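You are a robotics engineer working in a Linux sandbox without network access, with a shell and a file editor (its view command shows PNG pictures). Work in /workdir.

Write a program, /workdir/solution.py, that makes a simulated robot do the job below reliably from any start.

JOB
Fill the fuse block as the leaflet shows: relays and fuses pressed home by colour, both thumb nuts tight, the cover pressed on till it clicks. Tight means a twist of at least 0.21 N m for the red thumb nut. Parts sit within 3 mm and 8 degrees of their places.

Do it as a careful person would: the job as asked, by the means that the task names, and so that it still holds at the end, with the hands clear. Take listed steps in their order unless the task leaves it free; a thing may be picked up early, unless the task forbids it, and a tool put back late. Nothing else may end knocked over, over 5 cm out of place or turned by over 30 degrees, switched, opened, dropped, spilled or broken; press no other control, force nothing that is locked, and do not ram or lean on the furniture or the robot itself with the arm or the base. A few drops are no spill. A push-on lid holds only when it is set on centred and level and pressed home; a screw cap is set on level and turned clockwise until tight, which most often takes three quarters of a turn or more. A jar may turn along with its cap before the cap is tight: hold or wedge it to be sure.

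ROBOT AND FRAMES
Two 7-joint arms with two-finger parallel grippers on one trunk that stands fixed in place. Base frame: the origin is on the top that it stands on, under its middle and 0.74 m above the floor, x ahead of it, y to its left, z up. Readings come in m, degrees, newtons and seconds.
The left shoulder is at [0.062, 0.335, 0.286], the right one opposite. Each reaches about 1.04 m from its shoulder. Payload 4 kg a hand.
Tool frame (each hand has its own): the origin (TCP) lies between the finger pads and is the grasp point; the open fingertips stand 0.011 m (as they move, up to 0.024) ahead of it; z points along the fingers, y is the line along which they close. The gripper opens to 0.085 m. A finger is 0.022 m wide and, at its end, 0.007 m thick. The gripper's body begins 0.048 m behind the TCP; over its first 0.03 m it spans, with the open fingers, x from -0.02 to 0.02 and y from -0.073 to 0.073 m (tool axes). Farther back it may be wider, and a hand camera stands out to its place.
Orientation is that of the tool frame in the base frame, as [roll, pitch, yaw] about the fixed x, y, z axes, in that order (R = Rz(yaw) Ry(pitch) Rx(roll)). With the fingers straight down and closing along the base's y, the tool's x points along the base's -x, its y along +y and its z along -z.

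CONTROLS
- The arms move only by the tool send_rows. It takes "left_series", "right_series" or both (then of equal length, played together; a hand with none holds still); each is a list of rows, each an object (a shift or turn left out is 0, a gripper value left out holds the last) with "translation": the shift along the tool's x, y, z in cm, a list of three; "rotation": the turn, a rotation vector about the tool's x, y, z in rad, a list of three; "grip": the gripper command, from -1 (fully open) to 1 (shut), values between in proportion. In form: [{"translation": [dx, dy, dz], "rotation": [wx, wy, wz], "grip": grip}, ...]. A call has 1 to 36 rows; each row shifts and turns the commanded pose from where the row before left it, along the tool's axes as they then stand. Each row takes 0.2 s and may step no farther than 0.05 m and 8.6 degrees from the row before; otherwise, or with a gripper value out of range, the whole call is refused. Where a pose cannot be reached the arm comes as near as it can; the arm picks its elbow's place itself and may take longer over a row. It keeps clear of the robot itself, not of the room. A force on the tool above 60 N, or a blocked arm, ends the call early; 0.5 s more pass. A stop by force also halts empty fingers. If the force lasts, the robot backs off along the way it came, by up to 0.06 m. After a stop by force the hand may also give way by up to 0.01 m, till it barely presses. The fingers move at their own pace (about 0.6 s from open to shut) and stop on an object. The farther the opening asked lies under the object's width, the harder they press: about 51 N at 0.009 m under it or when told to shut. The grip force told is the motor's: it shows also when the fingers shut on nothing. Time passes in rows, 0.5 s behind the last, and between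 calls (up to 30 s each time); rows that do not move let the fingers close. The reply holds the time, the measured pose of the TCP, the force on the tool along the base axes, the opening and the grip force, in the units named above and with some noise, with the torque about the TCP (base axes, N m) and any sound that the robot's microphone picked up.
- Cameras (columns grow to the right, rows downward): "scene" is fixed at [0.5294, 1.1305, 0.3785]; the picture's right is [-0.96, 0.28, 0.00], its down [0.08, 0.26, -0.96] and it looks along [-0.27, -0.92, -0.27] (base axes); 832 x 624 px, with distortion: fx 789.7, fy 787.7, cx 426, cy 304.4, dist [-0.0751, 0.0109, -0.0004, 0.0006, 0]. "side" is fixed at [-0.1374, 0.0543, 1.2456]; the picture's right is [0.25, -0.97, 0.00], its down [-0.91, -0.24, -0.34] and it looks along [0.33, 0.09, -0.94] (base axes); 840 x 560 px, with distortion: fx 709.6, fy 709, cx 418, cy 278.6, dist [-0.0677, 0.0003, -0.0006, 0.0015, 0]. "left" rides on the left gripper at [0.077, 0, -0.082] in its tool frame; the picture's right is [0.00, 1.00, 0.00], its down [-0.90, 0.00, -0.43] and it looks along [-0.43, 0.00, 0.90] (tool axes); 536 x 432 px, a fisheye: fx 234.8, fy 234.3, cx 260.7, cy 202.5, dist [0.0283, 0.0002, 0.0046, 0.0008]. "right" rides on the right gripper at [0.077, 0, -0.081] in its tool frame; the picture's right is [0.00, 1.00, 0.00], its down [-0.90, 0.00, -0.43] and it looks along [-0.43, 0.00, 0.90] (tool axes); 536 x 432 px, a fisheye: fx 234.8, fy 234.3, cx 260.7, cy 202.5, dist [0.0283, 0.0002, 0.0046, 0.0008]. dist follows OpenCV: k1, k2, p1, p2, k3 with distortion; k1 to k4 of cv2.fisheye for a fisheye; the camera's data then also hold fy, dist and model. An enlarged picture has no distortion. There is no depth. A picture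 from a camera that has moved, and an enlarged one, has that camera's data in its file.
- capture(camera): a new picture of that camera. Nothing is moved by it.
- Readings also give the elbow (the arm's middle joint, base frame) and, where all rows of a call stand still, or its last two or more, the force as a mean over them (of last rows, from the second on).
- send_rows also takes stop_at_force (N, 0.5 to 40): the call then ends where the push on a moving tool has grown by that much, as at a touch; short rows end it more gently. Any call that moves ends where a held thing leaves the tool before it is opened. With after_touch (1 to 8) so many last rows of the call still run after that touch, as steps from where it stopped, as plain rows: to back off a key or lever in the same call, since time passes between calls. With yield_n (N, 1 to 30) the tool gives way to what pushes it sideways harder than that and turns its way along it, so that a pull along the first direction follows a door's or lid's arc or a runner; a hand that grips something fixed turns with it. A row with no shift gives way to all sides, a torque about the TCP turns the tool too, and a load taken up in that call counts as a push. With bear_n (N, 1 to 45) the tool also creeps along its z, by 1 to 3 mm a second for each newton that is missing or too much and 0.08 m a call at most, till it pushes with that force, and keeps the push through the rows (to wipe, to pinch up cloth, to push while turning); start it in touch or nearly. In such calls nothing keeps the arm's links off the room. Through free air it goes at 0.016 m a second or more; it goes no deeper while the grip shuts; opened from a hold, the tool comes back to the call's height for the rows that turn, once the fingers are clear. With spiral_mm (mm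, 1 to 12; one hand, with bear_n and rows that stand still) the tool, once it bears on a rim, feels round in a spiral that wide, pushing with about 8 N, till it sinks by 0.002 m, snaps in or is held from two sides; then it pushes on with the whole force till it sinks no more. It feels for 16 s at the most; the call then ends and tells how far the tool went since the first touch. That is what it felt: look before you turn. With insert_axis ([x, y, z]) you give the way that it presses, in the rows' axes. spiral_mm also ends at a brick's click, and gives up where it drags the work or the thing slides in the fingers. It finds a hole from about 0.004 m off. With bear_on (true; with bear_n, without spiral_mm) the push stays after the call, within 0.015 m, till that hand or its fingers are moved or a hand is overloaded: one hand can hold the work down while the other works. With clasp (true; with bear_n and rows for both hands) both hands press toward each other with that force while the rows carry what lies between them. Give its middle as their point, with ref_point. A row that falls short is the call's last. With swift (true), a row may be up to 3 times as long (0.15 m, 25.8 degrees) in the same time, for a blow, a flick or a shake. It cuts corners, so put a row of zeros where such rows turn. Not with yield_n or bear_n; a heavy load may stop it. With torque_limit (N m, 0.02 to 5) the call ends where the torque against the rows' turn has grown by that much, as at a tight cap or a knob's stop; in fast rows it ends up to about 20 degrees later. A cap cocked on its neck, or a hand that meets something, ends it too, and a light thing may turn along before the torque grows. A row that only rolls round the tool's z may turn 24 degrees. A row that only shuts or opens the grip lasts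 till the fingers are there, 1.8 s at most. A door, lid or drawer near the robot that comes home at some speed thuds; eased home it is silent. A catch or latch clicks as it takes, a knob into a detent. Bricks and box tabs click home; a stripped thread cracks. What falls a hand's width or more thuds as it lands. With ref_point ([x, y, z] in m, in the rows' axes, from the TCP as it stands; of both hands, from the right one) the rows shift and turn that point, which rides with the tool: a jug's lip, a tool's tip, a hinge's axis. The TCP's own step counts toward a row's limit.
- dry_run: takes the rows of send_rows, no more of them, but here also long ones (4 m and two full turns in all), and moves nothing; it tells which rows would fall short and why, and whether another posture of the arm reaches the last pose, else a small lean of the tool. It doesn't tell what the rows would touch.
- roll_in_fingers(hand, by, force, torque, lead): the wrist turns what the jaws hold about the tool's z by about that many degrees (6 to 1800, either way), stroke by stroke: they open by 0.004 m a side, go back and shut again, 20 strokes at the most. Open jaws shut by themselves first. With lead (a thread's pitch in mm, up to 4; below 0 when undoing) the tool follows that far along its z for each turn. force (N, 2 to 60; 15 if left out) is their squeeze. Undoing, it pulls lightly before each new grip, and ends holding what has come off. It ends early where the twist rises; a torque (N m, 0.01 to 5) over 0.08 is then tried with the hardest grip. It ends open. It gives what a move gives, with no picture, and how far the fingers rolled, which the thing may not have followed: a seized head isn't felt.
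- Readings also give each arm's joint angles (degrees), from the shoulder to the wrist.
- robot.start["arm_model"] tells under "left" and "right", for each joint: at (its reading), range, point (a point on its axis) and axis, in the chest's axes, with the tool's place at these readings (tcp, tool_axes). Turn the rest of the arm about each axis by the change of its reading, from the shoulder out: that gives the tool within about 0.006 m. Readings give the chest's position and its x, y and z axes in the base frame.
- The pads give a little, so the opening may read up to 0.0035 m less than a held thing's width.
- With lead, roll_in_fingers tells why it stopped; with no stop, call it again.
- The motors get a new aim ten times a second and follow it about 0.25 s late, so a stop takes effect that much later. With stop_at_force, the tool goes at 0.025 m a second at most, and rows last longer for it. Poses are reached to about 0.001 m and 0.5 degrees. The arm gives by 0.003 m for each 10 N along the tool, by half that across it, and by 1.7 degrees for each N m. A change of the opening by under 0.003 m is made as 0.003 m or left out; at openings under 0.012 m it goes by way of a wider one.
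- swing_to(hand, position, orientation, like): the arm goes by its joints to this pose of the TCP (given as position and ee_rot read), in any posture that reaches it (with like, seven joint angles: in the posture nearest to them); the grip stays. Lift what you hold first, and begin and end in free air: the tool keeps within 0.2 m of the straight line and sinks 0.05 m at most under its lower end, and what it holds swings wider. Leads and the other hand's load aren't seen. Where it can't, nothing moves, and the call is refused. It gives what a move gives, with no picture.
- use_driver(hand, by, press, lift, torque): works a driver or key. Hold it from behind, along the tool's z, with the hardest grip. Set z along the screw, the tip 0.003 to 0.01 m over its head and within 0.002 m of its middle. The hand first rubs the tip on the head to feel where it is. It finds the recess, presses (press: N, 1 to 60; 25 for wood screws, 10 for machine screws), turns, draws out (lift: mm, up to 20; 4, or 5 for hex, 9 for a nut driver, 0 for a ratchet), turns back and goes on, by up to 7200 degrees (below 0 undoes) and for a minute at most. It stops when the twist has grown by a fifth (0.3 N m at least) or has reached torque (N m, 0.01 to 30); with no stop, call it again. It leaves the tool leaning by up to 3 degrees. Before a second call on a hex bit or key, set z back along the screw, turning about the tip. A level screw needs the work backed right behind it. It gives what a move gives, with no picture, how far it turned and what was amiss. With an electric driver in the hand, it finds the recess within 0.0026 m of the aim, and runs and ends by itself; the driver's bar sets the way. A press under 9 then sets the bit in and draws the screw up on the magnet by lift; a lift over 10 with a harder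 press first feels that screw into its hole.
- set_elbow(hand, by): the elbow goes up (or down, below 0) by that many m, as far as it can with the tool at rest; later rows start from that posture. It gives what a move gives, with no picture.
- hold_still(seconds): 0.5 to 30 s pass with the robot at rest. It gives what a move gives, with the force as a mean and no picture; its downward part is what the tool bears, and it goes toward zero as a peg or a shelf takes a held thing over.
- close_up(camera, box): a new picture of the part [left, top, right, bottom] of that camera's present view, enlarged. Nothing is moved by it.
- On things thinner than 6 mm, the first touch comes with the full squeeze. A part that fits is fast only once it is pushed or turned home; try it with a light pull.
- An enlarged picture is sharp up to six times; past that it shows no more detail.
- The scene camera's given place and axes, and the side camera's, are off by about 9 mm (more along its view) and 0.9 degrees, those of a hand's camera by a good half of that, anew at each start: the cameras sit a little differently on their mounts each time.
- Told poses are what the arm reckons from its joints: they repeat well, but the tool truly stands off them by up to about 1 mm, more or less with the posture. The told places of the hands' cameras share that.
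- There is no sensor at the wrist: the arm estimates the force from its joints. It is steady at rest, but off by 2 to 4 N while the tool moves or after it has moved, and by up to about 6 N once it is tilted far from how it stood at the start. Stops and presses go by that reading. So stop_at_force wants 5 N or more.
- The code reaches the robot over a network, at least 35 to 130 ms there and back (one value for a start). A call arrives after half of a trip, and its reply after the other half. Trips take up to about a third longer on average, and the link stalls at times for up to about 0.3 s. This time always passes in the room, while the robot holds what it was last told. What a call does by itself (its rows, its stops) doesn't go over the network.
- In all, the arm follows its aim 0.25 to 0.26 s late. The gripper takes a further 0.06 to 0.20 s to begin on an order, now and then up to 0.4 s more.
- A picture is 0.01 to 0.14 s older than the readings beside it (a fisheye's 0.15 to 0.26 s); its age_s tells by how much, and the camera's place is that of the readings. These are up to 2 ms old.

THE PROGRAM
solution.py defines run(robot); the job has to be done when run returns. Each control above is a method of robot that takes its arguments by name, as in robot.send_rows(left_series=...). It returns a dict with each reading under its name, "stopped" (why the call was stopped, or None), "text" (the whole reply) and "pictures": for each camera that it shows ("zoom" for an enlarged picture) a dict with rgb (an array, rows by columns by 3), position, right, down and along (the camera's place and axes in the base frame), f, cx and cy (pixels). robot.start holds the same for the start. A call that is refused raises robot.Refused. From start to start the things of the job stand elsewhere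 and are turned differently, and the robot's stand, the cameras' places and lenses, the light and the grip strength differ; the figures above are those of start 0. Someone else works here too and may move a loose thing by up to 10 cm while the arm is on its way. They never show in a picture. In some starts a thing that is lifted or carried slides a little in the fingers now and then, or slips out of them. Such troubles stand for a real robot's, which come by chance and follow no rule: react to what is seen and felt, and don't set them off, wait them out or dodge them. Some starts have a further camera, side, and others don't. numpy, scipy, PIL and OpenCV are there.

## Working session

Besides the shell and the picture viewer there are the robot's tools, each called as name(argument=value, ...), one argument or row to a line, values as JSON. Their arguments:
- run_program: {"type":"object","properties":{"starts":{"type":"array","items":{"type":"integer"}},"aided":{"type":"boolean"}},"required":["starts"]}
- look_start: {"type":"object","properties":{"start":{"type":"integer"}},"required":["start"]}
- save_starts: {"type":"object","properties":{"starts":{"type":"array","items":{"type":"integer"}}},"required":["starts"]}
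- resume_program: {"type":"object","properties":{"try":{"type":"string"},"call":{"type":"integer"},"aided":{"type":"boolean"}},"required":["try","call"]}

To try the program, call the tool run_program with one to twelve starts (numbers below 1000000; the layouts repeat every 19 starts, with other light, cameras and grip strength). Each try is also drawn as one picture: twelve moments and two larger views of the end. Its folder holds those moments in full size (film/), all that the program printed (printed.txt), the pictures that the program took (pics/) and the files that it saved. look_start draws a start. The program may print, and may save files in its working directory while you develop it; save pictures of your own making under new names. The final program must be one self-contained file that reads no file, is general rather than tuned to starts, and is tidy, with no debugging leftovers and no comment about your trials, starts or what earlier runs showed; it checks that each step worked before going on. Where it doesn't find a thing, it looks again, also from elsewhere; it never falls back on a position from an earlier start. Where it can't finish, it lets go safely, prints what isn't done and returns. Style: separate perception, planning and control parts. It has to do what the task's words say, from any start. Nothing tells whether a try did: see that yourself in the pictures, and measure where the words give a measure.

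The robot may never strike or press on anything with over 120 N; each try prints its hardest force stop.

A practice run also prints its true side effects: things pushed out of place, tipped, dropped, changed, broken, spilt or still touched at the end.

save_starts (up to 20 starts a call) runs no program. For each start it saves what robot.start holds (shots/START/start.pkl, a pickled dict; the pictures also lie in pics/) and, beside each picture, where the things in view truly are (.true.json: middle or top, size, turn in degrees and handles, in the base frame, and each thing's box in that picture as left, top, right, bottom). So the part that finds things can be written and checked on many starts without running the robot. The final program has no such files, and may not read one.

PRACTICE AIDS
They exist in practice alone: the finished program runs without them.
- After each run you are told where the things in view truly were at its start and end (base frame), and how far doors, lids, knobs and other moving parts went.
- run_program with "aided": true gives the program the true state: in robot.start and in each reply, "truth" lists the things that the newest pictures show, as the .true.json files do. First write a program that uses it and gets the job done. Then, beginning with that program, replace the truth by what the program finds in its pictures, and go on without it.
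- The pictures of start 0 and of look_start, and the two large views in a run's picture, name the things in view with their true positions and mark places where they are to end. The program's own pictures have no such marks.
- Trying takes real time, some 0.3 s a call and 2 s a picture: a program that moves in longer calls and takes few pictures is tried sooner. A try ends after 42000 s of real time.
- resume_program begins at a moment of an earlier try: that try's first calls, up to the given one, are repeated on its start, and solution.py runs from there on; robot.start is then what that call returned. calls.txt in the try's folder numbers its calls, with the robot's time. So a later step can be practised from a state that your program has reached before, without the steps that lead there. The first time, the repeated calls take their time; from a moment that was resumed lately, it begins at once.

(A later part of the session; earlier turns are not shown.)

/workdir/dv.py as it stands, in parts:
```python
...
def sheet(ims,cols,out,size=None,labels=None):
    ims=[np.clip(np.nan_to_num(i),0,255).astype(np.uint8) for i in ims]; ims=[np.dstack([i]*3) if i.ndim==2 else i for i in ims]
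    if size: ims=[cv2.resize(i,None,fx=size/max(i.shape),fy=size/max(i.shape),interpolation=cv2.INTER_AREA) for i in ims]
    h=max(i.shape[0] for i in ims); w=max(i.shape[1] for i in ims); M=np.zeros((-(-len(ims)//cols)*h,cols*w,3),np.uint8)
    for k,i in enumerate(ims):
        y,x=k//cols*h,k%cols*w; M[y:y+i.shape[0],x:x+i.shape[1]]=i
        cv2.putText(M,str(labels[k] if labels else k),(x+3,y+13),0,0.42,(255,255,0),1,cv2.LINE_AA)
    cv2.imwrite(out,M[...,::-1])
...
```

run_program(
  starts=[194,195,196,197,198,199,200,201,202,203,204,205],
)

```text
start 194: the program ran to its end; ended at 1517 s after 687 calls; force stops 0; side effects: none; picture: runs/052_start194/film.png
truly, at the start (base frame, m): main fuse middle [0.333, -0.156, 0.028], turned -90.0 degrees; black plug-in relay middle [0.383, -0.072, 0.025], turned -90.0 degrees; grey plug-in relay middle [0.441, 0.036, 0.014], turned 104.0 degrees; green plug-in relay middle [0.509, -0.129, 0.014], turned -121.0 degrees; black plug-in relay middle [0.36, -0.227, 0.014], turned 163.0 degrees; grey plug-in relay middle [0.383, -0.024, 0.025], turned -90.0 degrees; orange maxi fuse middle [0.325, -0.056, 0.023], turned -90.0 degrees; blue maxi fuse middle [0.325, 0.028, 0.023], turned -90.0 degrees; green maxi fuse middle [0.325, -0.098, 0.023], turned -90.0 degrees; red maxi fuse middle [0.325, -0.014, 0.023], turned -90.0 degrees; red blade fuse middle [0.178, -0.039, 0.002], turned 165.0 degrees; blue blade fuse middle [0.269, 0.032, 0.021], turned -90.0 degrees; beige blade fuse middle [0.269, -0.113, 0.021], turned -90.0 degrees; yellow blade fuse middle [0.269, 0.003, 0.021], turned -90.0 degrees; blue blade fuse middle [0.095, -0.083, 0.002], turned -42.0 degrees; green blade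 fuse middle [0.269, -0.026, 0.021], turned -90.0 degrees
truly, at the end (base frame, m): main fuse middle [0.277, 0.159, 0.045], turned -90.0 degrees; black plug-in relay middle [0.359, 0.336, 0.055], turned -90.0 degrees; grey plug-in relay middle [0.359, 0.144, 0.055], turned -90.0 degrees; green plug-in relay middle [0.359, 0.24, 0.055], turned -90.0 degrees; black plug-in relay middle [0.359, 0.192, 0.055], turned -90.0 degrees; grey plug-in relay middle [0.359, 0.288, 0.055], turned -90.0 degrees; orange maxi fuse middle [0.3, 0.343, 0.054], turned -90.0 degrees; blue maxi fuse middle [0.3, 0.304, 0.054], turned -90.0 degrees; green maxi fuse middle [0.3, 0.265, 0.054], turned -90.0 degrees; red maxi fuse middle [0.3, 0.226, 0.054], turned -90.0 degrees; red blade fuse middle [0.263, 0.349, 0.046], turned 90.0 degrees; blue blade fuse middle [0.263, 0.323, 0.046], turned -90.0 degrees; beige blade fuse middle [0.263, 0.297, 0.046], turned -90.0 degrees; yellow blade fuse middle [0.263, 0.271, 0.046], turned -90.0 degrees; blue blade fuse middle [0.263, 0.245, 0.046], turned 90.0 degrees; green blade fuse middle [0.263, 0.219, 0.046], turned -90.0 degrees
The fuse block is filled and covered.

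start 195: the program ran to its end; ended at 1543 s after 708 calls; force stops 0; side effects: none; picture: runs/052_start195/film.png
truly, at the start (base frame, m): main fuse middle [0.333, -0.156, 0.028], turned -90.0 degrees; black plug-in relay middle [0.383, -0.072, 0.025], turned -90.0 degrees; grey plug-in relay middle [0.448, 0.075, 0.014], turned 85.0 degrees; green plug-in relay middle [0.383, -0.12, 0.025], turned -90.0 degrees; black plug-in relay middle [0.425, -0.263, 0.014], turned -25.0 degrees; grey plug-in relay middle [0.383, -0.024, 0.025], turned -90.0 degrees; orange maxi fuse middle [0.325, -0.056, 0.023], turned -90.0 degrees; blue maxi fuse middle [0.325, 0.028, 0.023], turned -90.0 degrees; green maxi fuse middle [0.325, -0.098, 0.023], turned -90.0 degrees; red maxi fuse middle [0.325, -0.014, 0.023], turned -90.0 degrees; red blade fuse middle [0.269, -0.055, 0.021], turned -90.0 degrees; blue blade fuse middle [0.158, 0.082, 0.002], turned -34.0 degrees; beige blade fuse middle [0.161, -0.079, 0.002], turned -142.0 degrees; yellow blade fuse middle [0.298, -0.029, 0.021], turned -78.0 degrees; blue blade fuse middle [0.269, -0.084, 0.021], turned -90.0 degrees; green blade fuse middle [0.269, -0.026, 0.021], turned -90.0 degrees
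truly, at the end (base frame, m): main fuse middle [0.277, 0.159, 0.045], turned -90.0 degrees; black plug-in relay middle [0.359, 0.336, 0.055], turned -90.0 degrees; grey plug-in relay middle [0.359, 0.144, 0.056], turned -90.0 degrees; green plug-in relay middle [0.359, 0.24, 0.055], turned -90.0 degrees; black plug-in relay middle [0.359, 0.192, 0.055], turned -90.0 degrees; grey plug-in relay middle [0.359, 0.288, 0.055], turned -90.0 degrees; orange maxi fuse middle [0.3, 0.343, 0.054], turned -90.0 degrees; blue maxi fuse middle [0.3, 0.304, 0.054], turned -90.0 degrees; green maxi fuse middle [0.3, 0.265, 0.054], turned -90.0 degrees; red maxi fuse middle [0.3, 0.226, 0.054], turned -90.0 degrees; red blade fuse middle [0.263, 0.349, 0.046], turned -90.0 degrees; blue blade fuse middle [0.263, 0.245, 0.047], turned 90.0 degrees; beige blade fuse middle [0.263, 0.297, 0.046], turned 90.0 degrees; yellow blade fuse middle [0.263, 0.271, 0.046], turned -90.0 degrees; blue blade fuse middle [0.263, 0.323, 0.046], turned -90.0 degrees; green blade fuse middle [0.263, 0.219, 0.046], turned -90.0 degrees
yellow blade fuse (20 A): the yellow blade fuse has slipped out of the right hand
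The fuse block is filled and covered.

start 196: the program ran to its end; ended at 1812 s after 826 calls; force stops 0; side effects: none; picture: runs/052_start196/film.png
truly, at the start (base frame, m): main fuse middle [0.283, -0.206, 0.028], turned -90.0 degrees; black plug-in relay middle [0.333, -0.122, 0.025], turned -90.0 degrees; grey plug-in relay middle [0.396, -0.037, 0.014], turned -56.0 degrees; green plug-in relay middle [0.333, -0.17, 0.025], turned -90.0 degrees; black plug-in relay middle [0.39, -0.269, 0.014], turned 165.0 degrees; grey plug-in relay middle [0.333, -0.074, 0.025], turned -90.0 degrees; orange maxi fuse middle [0.275, -0.106, 0.023], turned -90.0 degrees; blue maxi fuse middle [0.305, 0.037, 0.004], turned -27.0 degrees; green maxi fuse middle [0.275, -0.148, 0.023], turned -90.0 degrees; red maxi fuse middle [0.275, -0.064, 0.023], turned -90.0 degrees; red blade fuse middle [0.087, 0.003, 0.002], turned -30.0 degrees; blue blade fuse middle [0.125, 0.055, 0.002], turned 124.0 degrees; beige blade fuse middle [-0.001, -0.087, 0.002], turned 8.0 degrees; yellow blade fuse middle [0.125, 0.155, 0.002], turned -56.0 degrees; blue blade fuse middle [0.153, -0.043, 0.002], turned -162.0 degrees; green blade fuse middle [0.219, -0.076, 0.021], turned -90.0 degrees
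truly, at the end (base frame, m): main fuse middle [0.227, 0.108, 0.045], turned -90.0 degrees; black plug-in relay middle [0.309, 0.286, 0.055], turned -90.0 degrees; grey plug-in relay middle [0.309, 0.094, 0.055], turned -90.0 degrees; green plug-in relay middle [0.309, 0.19, 0.055], turned -90.0 degrees; black plug-in relay middle [0.309, 0.142, 0.055], turned -90.0 degrees; grey plug-in relay middle [0.309, 0.238, 0.055], turned -90.0 degrees; orange maxi fuse middle [0.25, 0.293, 0.054], turned -90.0 degrees; blue maxi fuse middle [0.25, 0.254, 0.054], turned 90.0 degrees; green maxi fuse middle [0.25, 0.215, 0.054], turned -90.0 degrees; red maxi fuse middle [0.25, 0.176, 0.054], turned -90.0 degrees; red blade fuse middle [0.213, 0.299, 0.046], turned -90.0 degrees; blue blade fuse middle [0.213, 0.195, 0.046], turned 90.0 degrees; beige blade fuse middle [0.213, 0.247, 0.046], turned 90.0 degrees; yellow blade fuse middle [0.213, 0.221, 0.046], turned 90.0 degrees; blue blade fuse middle [0.213, 0.273, 0.046], turned 90.0 degrees; green blade fuse middle [0.213, 0.169, 0.046], turned -90.0 degrees
The fuse block is filled and covered.

start 197: the program ran to its end; ended at 1620 s after 745 calls; force stops 0; side effects: none; picture: runs/052_start197/film.png
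truly, at the start (base frame, m): main fuse middle [0.333, -0.156, 0.028], turned -90.0 degrees; black plug-in relay middle [0.383, -0.072, 0.025], turned -90.0 degrees; grey plug-in relay middle [0.383, 0.024, 0.025], turned -90.0 degrees; green plug-in relay middle [0.383, -0.12, 0.025], turned -90.0 degrees; black plug-in relay middle [0.484, -0.158, 0.014], turned -45.0 degrees; grey plug-in relay middle [0.481, 0.026, 0.014], turned -50.0 degrees; orange maxi fuse middle [0.325, -0.056, 0.023], turned -90.0 degrees; blue maxi fuse middle [0.325, 0.028, 0.023], turned -90.0 degrees; green maxi fuse middle [0.325, -0.098, 0.023], turned -90.0 degrees; red maxi fuse middle [0.325, -0.014, 0.023], turned -90.0 degrees; red blade fuse middle [0.126, -0.038, 0.002], turned 103.0 degrees; blue blade fuse middle [0.15, 0.091, 0.002], turned -31.0 degrees; beige blade fuse middle [0.103, -0.095, 0.002], turned 23.0 degrees; yellow blade fuse middle [0.099, 0.082, 0.002], turned 51.0 degrees; blue blade fuse middle [0.078, -0.029, 0.002], turned 78.0 degrees; green blade fuse middle [0.269, -0.026, 0.021], turned -90.0 degrees
truly, at the end (base frame, m): main fuse middle [0.277, 0.159, 0.045], turned -90.0 degrees; black plug-in relay middle [0.359, 0.336, 0.055], turned -90.0 degrees; grey plug-in relay middle [0.359, 0.288, 0.055], turned -90.0 degrees; green plug-in relay middle [0.359, 0.24, 0.055], turned -90.0 degrees; black plug-in relay middle [0.359, 0.192, 0.055], turned -90.0 degrees; grey plug-in relay middle [0.359, 0.144, 0.055], turned -90.0 degrees; orange maxi fuse middle [0.3, 0.343, 0.054], turned -90.0 degrees; blue maxi fuse middle [0.3, 0.304, 0.054], turned -90.0 degrees; green maxi fuse middle [0.3, 0.265, 0.054], turned -90.0 degrees; red maxi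 fuse middle [0.3, 0.226, 0.054], turned -90.0 degrees; red blade fuse middle [0.263, 0.349, 0.046], turned 90.0 degrees; blue blade fuse middle [0.263, 0.323, 0.047], turned 90.0 degrees; beige blade fuse middle [0.263, 0.297, 0.046], turned 90.0 degrees; yellow blade fuse middle [0.263, 0.271, 0.046], turned 90.0 degrees; blue blade fuse middle [0.263, 0.245, 0.046], turned 90.0 degrees; green blade fuse middle [0.263, 0.219, 0.046], turned -90.0 degrees
The fuse block is filled and covered.

start 198: the program ran to its end; ended at 1821 s after 824 calls; force stops 0; side effects: none; picture: runs/052_start198/film.png
truly, at the start (base frame, m): main fuse middle [0.333, -0.156, 0.028], turned -90.0 degrees; black plug-in relay middle [0.516, -0.068, 0.014], turned 172.0 degrees; grey plug-in relay middle [0.393, 0.084, 0.014], turned 170.0 degrees; green plug-in relay middle [0.549, -0.011, 0.014], turned -177.0 degrees; black plug-in relay middle [0.37, -0.25, 0.014], turned 122.0 degrees; grey plug-in relay middle [0.453, 0.02, 0.014], turned 115.0 degrees; orange maxi fuse middle [0.325, -0.056, 0.023], turned -90.0 degrees; blue maxi fuse middle [0.324, 0.082, 0.004], turned 149.0 degrees; green maxi fuse middle [0.325, -0.098, 0.023], turned -90.0 degrees; red maxi fuse middle [0.325, -0.014, 0.023], turned -90.0 degrees; red blade fuse middle [0.269, -0.055, 0.021], turned -90.0 degrees; blue blade fuse middle [0.255, 0.091, 0.002], turned -141.0 degrees; beige blade fuse middle [0.269, -0.113, 0.021], turned -90.0 degrees; yellow blade fuse middle [0.182, 0.102, 0.002], turned -95.0 degrees; blue blade fuse middle [0.269, -0.084, 0.021], turned -90.0 degrees; green blade fuse middle [0.221, -0.068, 0.002], turned -30.0 degrees
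truly, at the end (base frame, m): main fuse middle [0.277, 0.159, 0.045], turned -90.0 degrees; black plug-in relay middle [0.359, 0.336, 0.055], turned -90.0 degrees; grey plug-in relay middle [0.359, 0.144, 0.055], turned -89.0 degrees; green plug-in relay middle [0.359, 0.24, 0.055], turned -90.0 degrees; black plug-in relay middle [0.359, 0.192, 0.055], turned -91.0 degrees; grey plug-in relay middle [0.359, 0.288, 0.055], turned -90.0 degrees; orange maxi fuse middle [0.3, 0.343, 0.054], turned -90.0 degrees; blue maxi fuse middle [0.3, 0.304, 0.054], turned 90.0 degrees; green maxi fuse middle [0.3, 0.265, 0.054], turned -90.0 degrees; red maxi fuse middle [0.3, 0.226, 0.054], turned -90.0 degrees; red blade fuse middle [0.263, 0.349, 0.046], turned -90.0 degrees; blue blade fuse middle [0.263, 0.245, 0.046], turned 90.0 degrees; beige blade fuse middle [0.263, 0.297, 0.046], turned -90.0 degrees; yellow blade fuse middle [0.263, 0.271, 0.046], turned 90.0 degrees; blue blade fuse middle [0.263, 0.323, 0.046], turned -90.0 degrees; green blade fuse middle [0.263, 0.219, 0.046], turned 90.0 degrees
The fuse block is filled and covered.

start 199: the program ran to its end; ended at 2051 s after 873 calls; force stops 0; side effects: none; picture: runs/052_start199/film.png
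truly, at the start (base frame, m): main fuse middle [0.202, -0.175, 0.028], turned -85.0 degrees; black plug-in relay middle [0.464, -0.073, 0.014], turned 99.0 degrees; grey plug-in relay middle [0.359, 0.023, 0.014], turned -167.0 degrees; green plug-in relay middle [0.375, -0.138, 0.014], turned 111.0 degrees; black plug-in relay middle [0.289, -0.268, 0.014], turned -137.0 degrees; grey plug-in relay middle [0.292, -0.055, 0.014], turned -158.0 degrees; orange maxi fuse middle [0.186, -0.076, 0.023], turned -85.0 degrees; blue maxi fuse middle [0.332, 0.09, 0.004], turned -21.0 degrees; green maxi fuse middle [0.189, -0.117, 0.023], turned -85.0 degrees; red maxi fuse middle [0.182, -0.034, 0.023], turned -85.0 degrees; red blade fuse middle [0.13, -0.079, 0.021], turned -85.0 degrees; blue blade fuse middle [0.199, 0.086, 0.002], turned 24.0 degrees; beige blade fuse middle [0.135, -0.137, 0.021], turned -85.0 degrees; yellow blade fuse middle [0.125, -0.022, 0.021], turned -85.0 degrees; blue blade fuse middle [0.132, -0.108, 0.021], turned -85.0 degrees; green blade fuse middle [0.127, -0.05, 0.021], turned -85.0 degrees
truly, at the end (base frame, m): main fuse middle [0.177, 0.158, 0.044], turned -90.0 degrees; black plug-in relay middle [0.259, 0.335, 0.056], turned -90.0 degrees; grey plug-in relay middle [0.259, 0.288, 0.056], turned -90.0 degrees; green plug-in relay middle [0.259, 0.24, 0.055], turned -90.0 degrees; black plug-in relay middle [0.259, 0.192, 0.055], turned -90.0 degrees; grey plug-in relay middle [0.259, 0.144, 0.055], turned -90.0 degrees; orange maxi fuse middle [0.2, 0.343, 0.054], turned 90.0 degrees; blue maxi fuse middle [0.2, 0.304, 0.054], turned 90.0 degrees; green maxi fuse middle [0.2, 0.265, 0.054], turned 90.0 degrees; red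 maxi fuse middle [0.2, 0.226, 0.054], turned -90.0 degrees; red blade fuse middle [0.163, 0.349, 0.047], turned 90.0 degrees; blue blade fuse middle [0.163, 0.245, 0.046], turned -90.0 degrees; beige blade fuse middle [0.163, 0.297, 0.047], turned 90.0 degrees; yellow blade fuse middle [0.163, 0.271, 0.046], turned -90.0 degrees; blue blade fuse middle [0.163, 0.323, 0.046], turned 90.0 degrees; green blade fuse middle [0.163, 0.219, 0.046], turned -90.0 degrees
black relay (START): the right arm was stopped: stopped (right hand): the held thing left the tool; the commanded pose is now the measured one
yellow blade fuse (20 A): the left hand did not get hold of the yellow blade fuse
The fuse block is filled and covered.

start 200: the program ran to its end; ended at 1788 s after 777 calls; force stops 0; side effects: none; picture: runs/052_start200/film.png
truly, at the start (base frame, m): main fuse middle [0.345, -0.176, 0.028], turned -95.0 degrees; black plug-in relay middle [0.402, -0.097, 0.025], turned -95.0 degrees; grey plug-in relay middle [0.426, 0.09, 0.014], turned -61.0 degrees; green plug-in relay middle [0.398, -0.144, 0.025], turned -95.0 degrees; black plug-in relay middle [0.394, -0.192, 0.025], turned -95.0 degrees; grey plug-in relay middle [0.406, -0.049, 0.025], turned -95.0 degrees; orange maxi fuse middle [0.345, -0.076, 0.023], turned -95.0 degrees; blue maxi fuse middle [0.222, 0.209, 0.004], turned -167.0 degrees; green maxi fuse middle [0.342, -0.118, 0.023], turned -95.0 degrees; red maxi fuse middle [0.349, -0.034, 0.023], turned -95.0 degrees; red blade fuse middle [0.13, 0.004, 0.002], turned -43.0 degrees; blue blade fuse middle [0.172, 0.094, 0.002], turned 169.0 degrees; beige blade fuse middle [0.105, -0.052, 0.002], turned 160.0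 degrees; yellow blade fuse middle [0.141, 0.214, 0.002], turned 6.0 degrees; blue blade fuse middle [0.287, -0.099, 0.021], turned -95.0 degrees; green blade fuse middle [0.164, -0.052, 0.002], turned 163.0 degrees
truly, at the end (base frame, m): main fuse middle [0.277, 0.159, 0.045], turned -90.0 degrees; black plug-in relay middle [0.359, 0.336, 0.055], turned -90.0 degrees; grey plug-in relay middle [0.359, 0.144, 0.055], turned -90.0 degrees; green plug-in relay middle [0.359, 0.24, 0.055], turned -90.0 degrees; black plug-in relay middle [0.359, 0.192, 0.055], turned -90.0 degrees; grey plug-in relay middle [0.359, 0.288, 0.055], turned -90.0 degrees; orange maxi fuse middle [0.3, 0.343, 0.054], turned -90.0 degrees; blue maxi fuse middle [0.3, 0.304, 0.054], turned 90.0 degrees; green maxi fuse middle [0.3, 0.265, 0.054], turned -90.0 degrees; red maxi fuse middle [0.3, 0.226, 0.054], turned -90.0 degrees; red blade fuse middle [0.263, 0.349, 0.046], turned 90.0 degrees; blue blade fuse middle [0.263, 0.245, 0.046], turned 90.0 degrees; beige blade fuse middle [0.263, 0.297, 0.046], turned 90.0 degrees; yellow blade fuse middle [0.263, 0.271, 0.046], turned 90.0 degrees; blue blade fuse middle [0.263, 0.323, 0.046], turned -90.0 degrees; green blade fuse middle [0.263, 0.219, 0.046], turned 90.0 degrees
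The fuse block is filled and covered.

start 201: the program ran to its end; ended at 1500 s after 681 calls; force stops 0; side effects: none; picture: runs/052_start201/film.png
truly, at the start (base frame, m): main fuse middle [0.348, -0.204, 0.028], turned -103.0 degrees; black plug-in relay middle [0.415, -0.133, 0.025], turned -103.0 degrees; grey plug-in relay middle [0.44, 0.018, 0.014], turned 76.0 degrees; green plug-in relay middle [0.405, -0.18, 0.025], turned -103.0 degrees; black plug-in relay middle [0.394, -0.227, 0.025], turned -103.0 degrees; grey plug-in relay middle [0.426, -0.086, 0.025], turned -103.0 degrees; orange maxi fuse middle [0.362, -0.105, 0.023], turned -103.0 degrees; blue maxi fuse middle [0.38, -0.023, 0.023], turned -103.0 degrees; green maxi fuse middle [0.353, -0.146, 0.023], turned -103.0 degrees; red maxi fuse middle [0.371, -0.064, 0.023], turned -103.0 degrees; red blade fuse middle [0.308, -0.091, 0.021], turned -103.0 degrees; blue blade fuse middle [0.175, 0.066, 0.002], turned 64.0 degrees; beige blade fuse middle [0.079, -0.096, 0.002], turned -22.0 degrees; yellow blade fuse middle [0.316, 0.094, 0.002], turned 88.0 degrees; blue blade fuse middle [0.301, -0.12, 0.021], turned -103.0 degrees; green blade fuse middle [0.172, -0.018, 0.002], turned -34.0 degrees
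truly, at the end (base frame, m): main fuse middle [0.277, 0.159, 0.045], turned -90.0 degrees; black plug-in relay middle [0.359, 0.336, 0.055], turned -90.0 degrees; grey plug-in relay middle [0.359, 0.144, 0.055], turned -90.0 degrees; green plug-in relay middle [0.359, 0.24, 0.055], turned -90.0 degrees; black plug-in relay middle [0.359, 0.192, 0.055], turned -90.0 degrees; grey plug-in relay middle [0.359, 0.288, 0.055], turned -90.0 degrees; orange maxi fuse middle [0.3, 0.343, 0.054], turned 90.0 degrees; blue maxi fuse middle [0.3, 0.304, 0.054], turned -90.0 degrees; green maxi fuse middle [0.3, 0.265, 0.054], turned -90.0 degrees; red maxi fuse middle [0.3, 0.226, 0.054], turned -90.0 degrees; red blade fuse middle [0.263, 0.349, 0.046], turned -90.0 degrees; blue blade fuse middle [0.263, 0.245, 0.047], turned 90.0 degrees; beige blade fuse middle [0.263, 0.297, 0.046], turned 90.0 degrees; yellow blade fuse middle [0.263, 0.271, 0.046], turned 90.0 degrees; blue blade fuse middle [0.263, 0.323, 0.046], turned -90.0 degrees; green blade fuse middle [0.263, 0.219, 0.046], turned 90.0 degrees
The fuse block is filled and covered.

start 202: the program ran to its end; ended at 1614 s after 740 calls; force stops 0; side effects: none; picture: runs/052_start202/film.png
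truly, at the start (base frame, m): main fuse middle [0.333, -0.156, 0.028], turned -90.0 degrees; black plug-in relay middle [0.383, -0.072, 0.025], turned -90.0 degrees; grey plug-in relay middle [0.447, 0.037, 0.014], turned -147.0 degrees; green plug-in relay middle [0.383, -0.12, 0.025], turned -90.0 degrees; black plug-in relay middle [0.383, -0.168, 0.025], turned -90.0 degrees; grey plug-in relay middle [0.383, -0.024, 0.025], turned -90.0 degrees; orange maxi fuse middle [0.325, -0.056, 0.023], turned -90.0 degrees; blue maxi fuse middle [0.325, 0.028, 0.023], turned -90.0 degrees; green maxi fuse middle [0.325, -0.098, 0.023], turned -90.0 degrees; red maxi fuse middle [0.325, -0.014, 0.023], turned -90.0 degrees; red blade fuse middle [0.175, 0.065, 0.002], turned 168.0 degrees; blue blade fuse middle [0.196, 0.203, 0.002], turned 85.0 degrees; beige blade fuse middle [0.1, 0.008, 0.002], turned 75.0 degrees; yellow blade fuse middle [0.224, 0.156, 0.002], turned 15.0 degrees; blue blade fuse middle [0.176, 0.015, 0.002], turned -159.0 degrees; green blade fuse middle [0.269, -0.026, 0.021], turned -90.0 degrees
truly, at the end (base frame, m): main fuse middle [0.277, 0.159, 0.045], turned -90.0 degrees; black plug-in relay middle [0.359, 0.336, 0.055], turned -90.0 degrees; grey plug-in relay middle [0.359, 0.144, 0.055], turned -90.0 degrees; green plug-in relay middle [0.359, 0.24, 0.055], turned -90.0 degrees; black plug-in relay middle [0.359, 0.192, 0.055], turned -90.0 degrees; grey plug-in relay middle [0.359, 0.288, 0.055], turned -90.0 degrees; orange maxi fuse middle [0.3, 0.343, 0.054], turned -90.0 degrees; blue maxi fuse middle [0.3, 0.304, 0.054], turned -90.0 degrees; green maxi fuse middle [0.3, 0.265, 0.054], turned -90.0 degrees; red maxi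 fuse middle [0.3, 0.226, 0.054], turned -90.0 degrees; red blade fuse middle [0.263, 0.349, 0.046], turned 90.0 degrees; blue blade fuse middle [0.263, 0.245, 0.047], turned 90.0 degrees; beige blade fuse middle [0.263, 0.297, 0.046], turned 90.0 degrees; yellow blade fuse middle [0.263, 0.271, 0.047], turned 90.0 degrees; blue blade fuse middle [0.263, 0.323, 0.046], turned 90.0 degrees; green blade fuse middle [0.263, 0.219, 0.046], turned -90.0 degrees
red thumb nut (outer stud): the red thumb nut is no longer where it was
The fuse block is filled and covered.

start 203: the program ran to its end; ended at 1804 s after 778 calls; force stops 0; side effects: none; picture: runs/052_start203/film.png
truly, at the start (base frame, m): main fuse middle [0.333, -0.456, 0.028], turned -90.0 degrees; black plug-in relay middle [0.383, -0.372, 0.025], turned -90.0 degrees; grey plug-in relay middle [0.442, -0.263, 0.014], turned 61.0 degrees; green plug-in relay middle [0.383, -0.42, 0.025], turned -90.0 degrees; black plug-in relay middle [0.469, -0.547, 0.014], turned 25.0 degrees; grey plug-in relay middle [0.383, -0.324, 0.025], turned -90.0 degrees; orange maxi fuse middle [0.325, -0.356, 0.023], turned -90.0 degrees; blue maxi fuse middle [0.325, -0.272, 0.023], turned -90.0 degrees; green maxi fuse middle [0.325, -0.398, 0.023], turned -90.0 degrees; red maxi fuse middle [0.325, -0.314, 0.023], turned -90.0 degrees; red blade fuse middle [0.135, -0.297, 0.002], turned -164.0 degrees; blue blade fuse middle [0.165, -0.185, 0.002], turned 44.0 degrees; beige blade fuse middle [0.269, -0.413, 0.021], turned -90.0 degrees; yellow blade fuse middle [0.219, -0.269, 0.002], turned 60.0 degrees; blue blade fuse middle [0.19, -0.409, 0.002], turned 112.0 degrees; green blade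 fuse middle [0.129, -0.246, 0.002], turned 28.0 degrees
truly, at the end (base frame, m): main fuse middle [0.277, -0.141, 0.045], turned -90.0 degrees; black plug-in relay middle [0.359, 0.036, 0.055], turned -90.0 degrees; grey plug-in relay middle [0.359, -0.156, 0.055], turned -90.0 degrees; green plug-in relay middle [0.359, -0.06, 0.055], turned -90.0 degrees; black plug-in relay middle [0.359, -0.108, 0.055], turned -90.0 degrees; grey plug-in relay middle [0.359, -0.012, 0.055], turned -90.0 degrees; orange maxi fuse middle [0.3, 0.043, 0.054], turned -90.0 degrees; blue maxi fuse middle [0.3, 0.004, 0.054], turned -90.0 degrees; green maxi fuse middle [0.3, -0.035, 0.054], turned 90.0 degrees; red maxi fuse middle [0.3, -0.074, 0.054], turned -90.0 degrees; red blade fuse middle [0.263, 0.049, 0.046], turned 90.0 degrees; blue blade fuse middle [0.263, 0.023, 0.046], turned 90.0 degrees; beige blade fuse middle [0.263, -0.003, 0.047], turned -90.0 degrees; yellow blade fuse middle [0.263, -0.029, 0.046], turned 90.0 degrees; blue blade fuse middle [0.263, -0.055, 0.046], turned 90.0 degrees; green blade fuse middle [0.263, -0.081, 0.046], turned 90.0 degrees
The fuse block is filled and covered.

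start 204: the program ran to its end; ended at 1685 s after 760 calls; force stops 0; side effects: none; picture: runs/052_start204/film.png
truly, at the start (base frame, m): main fuse middle [0.333, -0.156, 0.028], turned -90.0 degrees; black plug-in relay middle [0.383, -0.072, 0.025], turned -90.0 degrees; grey plug-in relay middle [0.476, -0.036, 0.014], turned 162.0 degrees; green plug-in relay middle [0.383, -0.12, 0.025], turned -90.0 degrees; black plug-in relay middle [0.311, -0.241, 0.014], turned 24.0 degrees; grey plug-in relay middle [0.383, -0.024, 0.025], turned -90.0 degrees; orange maxi fuse middle [0.325, -0.056, 0.023], turned -90.0 degrees; blue maxi fuse middle [0.348, 0.082, 0.004], turned -77.0 degrees; green maxi fuse middle [0.325, -0.098, 0.023], turned -90.0 degrees; red maxi fuse middle [0.325, -0.014, 0.023], turned -90.0 degrees; red blade fuse middle [0.15, 0.065, 0.002], turned -156.0 degrees; blue blade fuse middle [0.118, 0.185, 0.002], turned 9.0 degrees; beige blade fuse middle [0.269, -0.113, 0.021], turned -90.0 degrees; yellow blade fuse middle [0.211, 0.09, 0.002], turned -25.0 degrees; blue blade fuse middle [0.099, 0.027, 0.002], turned 31.0 degrees; green blade fuse middle [0.269, -0.026, 0.021], turned -90.0 degrees
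truly, at the end (base frame, m): main fuse middle [0.277, 0.159, 0.045], turned -90.0 degrees; black plug-in relay middle [0.359, 0.336, 0.055], turned -90.0 degrees; grey plug-in relay middle [0.359, 0.144, 0.055], turned -90.0 degrees; green plug-in relay middle [0.359, 0.24, 0.055], turned -91.0 degrees; black plug-in relay middle [0.359, 0.192, 0.055], turned -90.0 degrees; grey plug-in relay middle [0.359, 0.288, 0.055], turned -91.0 degrees; orange maxi fuse middle [0.3, 0.343, 0.054], turned -90.0 degrees; blue maxi fuse middle [0.3, 0.304, 0.054], turned 90.0 degrees; green maxi fuse middle [0.3, 0.265, 0.054], turned -90.0 degrees; red maxi fuse middle [0.3, 0.226, 0.054], turned -90.0 degrees; red blade fuse middle [0.263, 0.349, 0.047], turned 90.0 degrees; blue blade fuse middle [0.263, 0.323, 0.047], turned -90.0 degrees; beige blade fuse middle [0.263, 0.297, 0.046], turned -90.0 degrees; yellow blade fuse middle [0.263, 0.271, 0.046], turned 90.0 degrees; blue blade fuse middle [0.263, 0.245, 0.046], turned 90.0 degrees; green blade fuse middle [0.263, 0.219, 0.046], turned -90.0 degrees
The fuse block is filled and covered.

start 205: the program ran to its end; ended at 1902 s after 836 calls; force stops 0; side effects: none; picture: runs/052_start205/film.png
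truly, at the start (base frame, m): main fuse middle [0.333, -0.556, 0.028], turned -90.0 degrees; black plug-in relay middle [0.442, -0.468, 0.014], turned -111.0 degrees; grey plug-in relay middle [0.478, -0.377, 0.014], turned 17.0 degrees; green plug-in relay middle [0.383, -0.52, 0.025], turned -90.0 degrees; black plug-in relay middle [0.383, -0.568, 0.025], turned -90.0 degrees; grey plug-in relay middle [0.383, -0.424, 0.025], turned -90.0 degrees; orange maxi fuse middle [0.325, -0.456, 0.023], turned -90.0 degrees; blue maxi fuse middle [0.328, -0.316, 0.004], turned -161.0 degrees; green maxi fuse middle [0.325, -0.498, 0.023], turned -90.0 degrees; red maxi fuse middle [0.325, -0.414, 0.023], turned -90.0 degrees; red blade fuse middle [0.269, -0.455, 0.021], turned -90.0 degrees; blue blade fuse middle [0.169, -0.311, 0.002], turned 129.0 degrees; beige blade fuse middle [0.269, -0.513, 0.021], turned -90.0 degrees; yellow blade fuse middle [0.224, -0.306, 0.002], turned -106.0 degrees; blue blade fuse middle [0.117, -0.411, 0.002], turned -21.0 degrees; green blade fuse middle [0.269, -0.426, 0.021], turned -90.0 degrees
truly, at the end (base frame, m): main fuse middle [0.277, -0.242, 0.045], turned 90.0 degrees; black plug-in relay middle [0.359, -0.208, 0.055], turned -90.0 degrees; grey plug-in relay middle [0.359, -0.256, 0.055], turned -90.0 degrees; green plug-in relay middle [0.359, -0.16, 0.055], turned -90.0 degrees; black plug-in relay middle [0.359, -0.064, 0.055], turned -90.0 degrees; grey plug-in relay middle [0.359, -0.112, 0.055], turned -89.0 degrees; orange maxi fuse middle [0.3, -0.057, 0.054], turned -90.0 degrees; blue maxi fuse middle [0.3, -0.096, 0.054], turned 90.0 degrees; green maxi fuse middle [0.3, -0.135, 0.054], turned -90.0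 degrees; red maxi fuse middle [0.3, -0.174, 0.054], turned 90.0 degrees; red blade fuse middle [0.263, -0.051, 0.046], turned 90.0 degrees; blue blade fuse middle [0.263, -0.077, 0.046], turned 90.0 degrees; beige blade fuse middle [0.263, -0.103, 0.046], turned 90.0 degrees; yellow blade fuse middle [0.263, -0.129, 0.046], turned 90.0 degrees; blue blade fuse middle [0.263, -0.155, 0.046], turned -90.0 degrees; green blade fuse middle [0.263, -0.181, 0.046], turned 90.0 degrees
red thumb nut (outer stud): the red thumb nut is no longer where it was
The fuse block is filled and covered.
```

```bash
cd /workdir; ls runs/052_start194 runs/052_start194/film; ls runs/052_start194/pics | wc -l; tail -8 runs/052_start194/calls.txt | cut -c1-260; cat dev/pic.py; grep -n "roll_in" runs/052_start194/calls.txt | cut -c1-300
```

```text
runs/052_start194:
calls.txt
film
film.png
pics
printed.txt
solution.py

runs/052_start194/film:
00_0s.png
01_32s.png
02_69s.png
03_124s.png
04_156s.png
05_196s.png
06_358s.png
07_578s.png
08_726s.png
09_1006s.png
10_1242s.png
11_1517s.png
254
680 1502.5 s send_rows
681 1503.7 s send_rows
682 1504.6 s swing_to
683 1505.8 s send_rows
684 1508.0 s send_rows
685 1508.1 s close_up
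686 1516.0 s swing_to
687 1516.8 s swing_to
import json,glob,cv2,numpy as np
from dv import *
def picview(path,gains=(1,1,1)):
    m=json.load(open(path.replace('.png','.json'))); m['rgb']=cv2.imread(path)[...,::-1].copy()
    cam=frame(m['position'],np.array([m['right'],m['down'],m['along']]).T)
    tool=cam@invert(NOMINAL_MOUNT)
    v=View(m,tool,NOMINAL_MOUNT,0.085,gains); v.name=path.split('/')[-1][:-4]; return v
def showing(run,point,after=0):
    out=[]
    for p in sorted(glob.glob(f'runs/{run}/pics/*_zoom.png'),key=lambda p:int(p.split('/')[-1].split('_')[0])):
        if int(p.split('/')[-1].split('_')[0])<after: continue
        v=picview(p)
        if v.holds(v.project(point),0) and (np.array(point)-v.eye)@v.camera[:3,2]>0: out.append(v)
    return out
117:117 284.0 s roll_in_fingers
121:121 358.1 s roll_in_fingers
125:125 400.1 s roll_in_fingers
149:149 503.0 s roll_in_fingers
153:153 578.1 s roll_in_fingers
157:157 619.6 s roll_in_fingers
```

View /workdir/runs/052_start199/film.png

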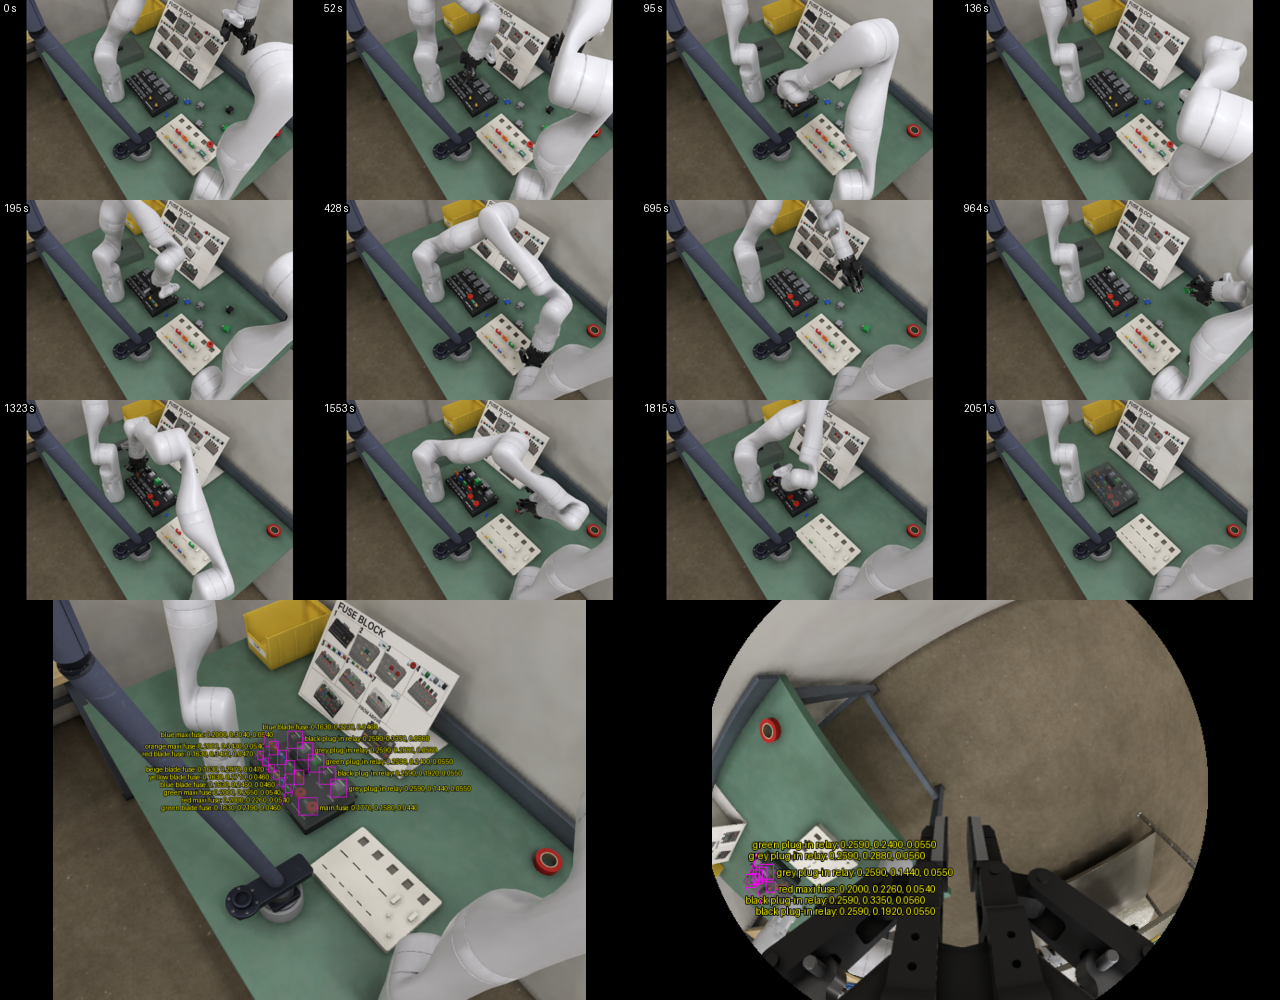

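```bash
cd /workdir && cat > dev/ends.py <<'E'
from dv import *
import sys,re
runs=sorted(glob.glob(f'runs/{sys.argv[1]}_start*')); ims=[]; lab=[]; nuts=[]; nl=[]
for run in runs:
    Z=sorted(glob.glob(run+'/pics/*_zoom.png'),key=lambda p:int(p.split('/')[-1].split('_')[0])); num=lambda p:int(p.split('/')[-1].split('_')[0])
    ims.append(cv2.imread(Z[-1])[...,::-1]); lab.append(run[-3:]+' last')
    calls=[l.split() for l in open(run+'/calls.txt') if l[0].isdigit()]
    rolls=[int(c[0]) for c in calls if c[-1]=='roll_in_fingers']; looks=[int(c[0]) for c in calls if c[-1] in('close_up','capture')]
    k=next(i for i,n in enumerate(looks) if n>rolls[-1])
    zs=[int(c[0]) for c in calls if c[-1]=='close_up']; j=next(i for i,n in enumerate(zs) if n>rolls[-1])
    nuts.append(cv2.imread(Z[j])[...,::-1]); nl.append(f'{run[-3:]} rolls {len(rolls)}')
sheet(ims,4,'/tmp/ends.png',330,lab); sheet(nuts,4,'/tmp/nuts.png',330,nl)
E
./py dev/ends.py 052
```

```text
(no output)
```

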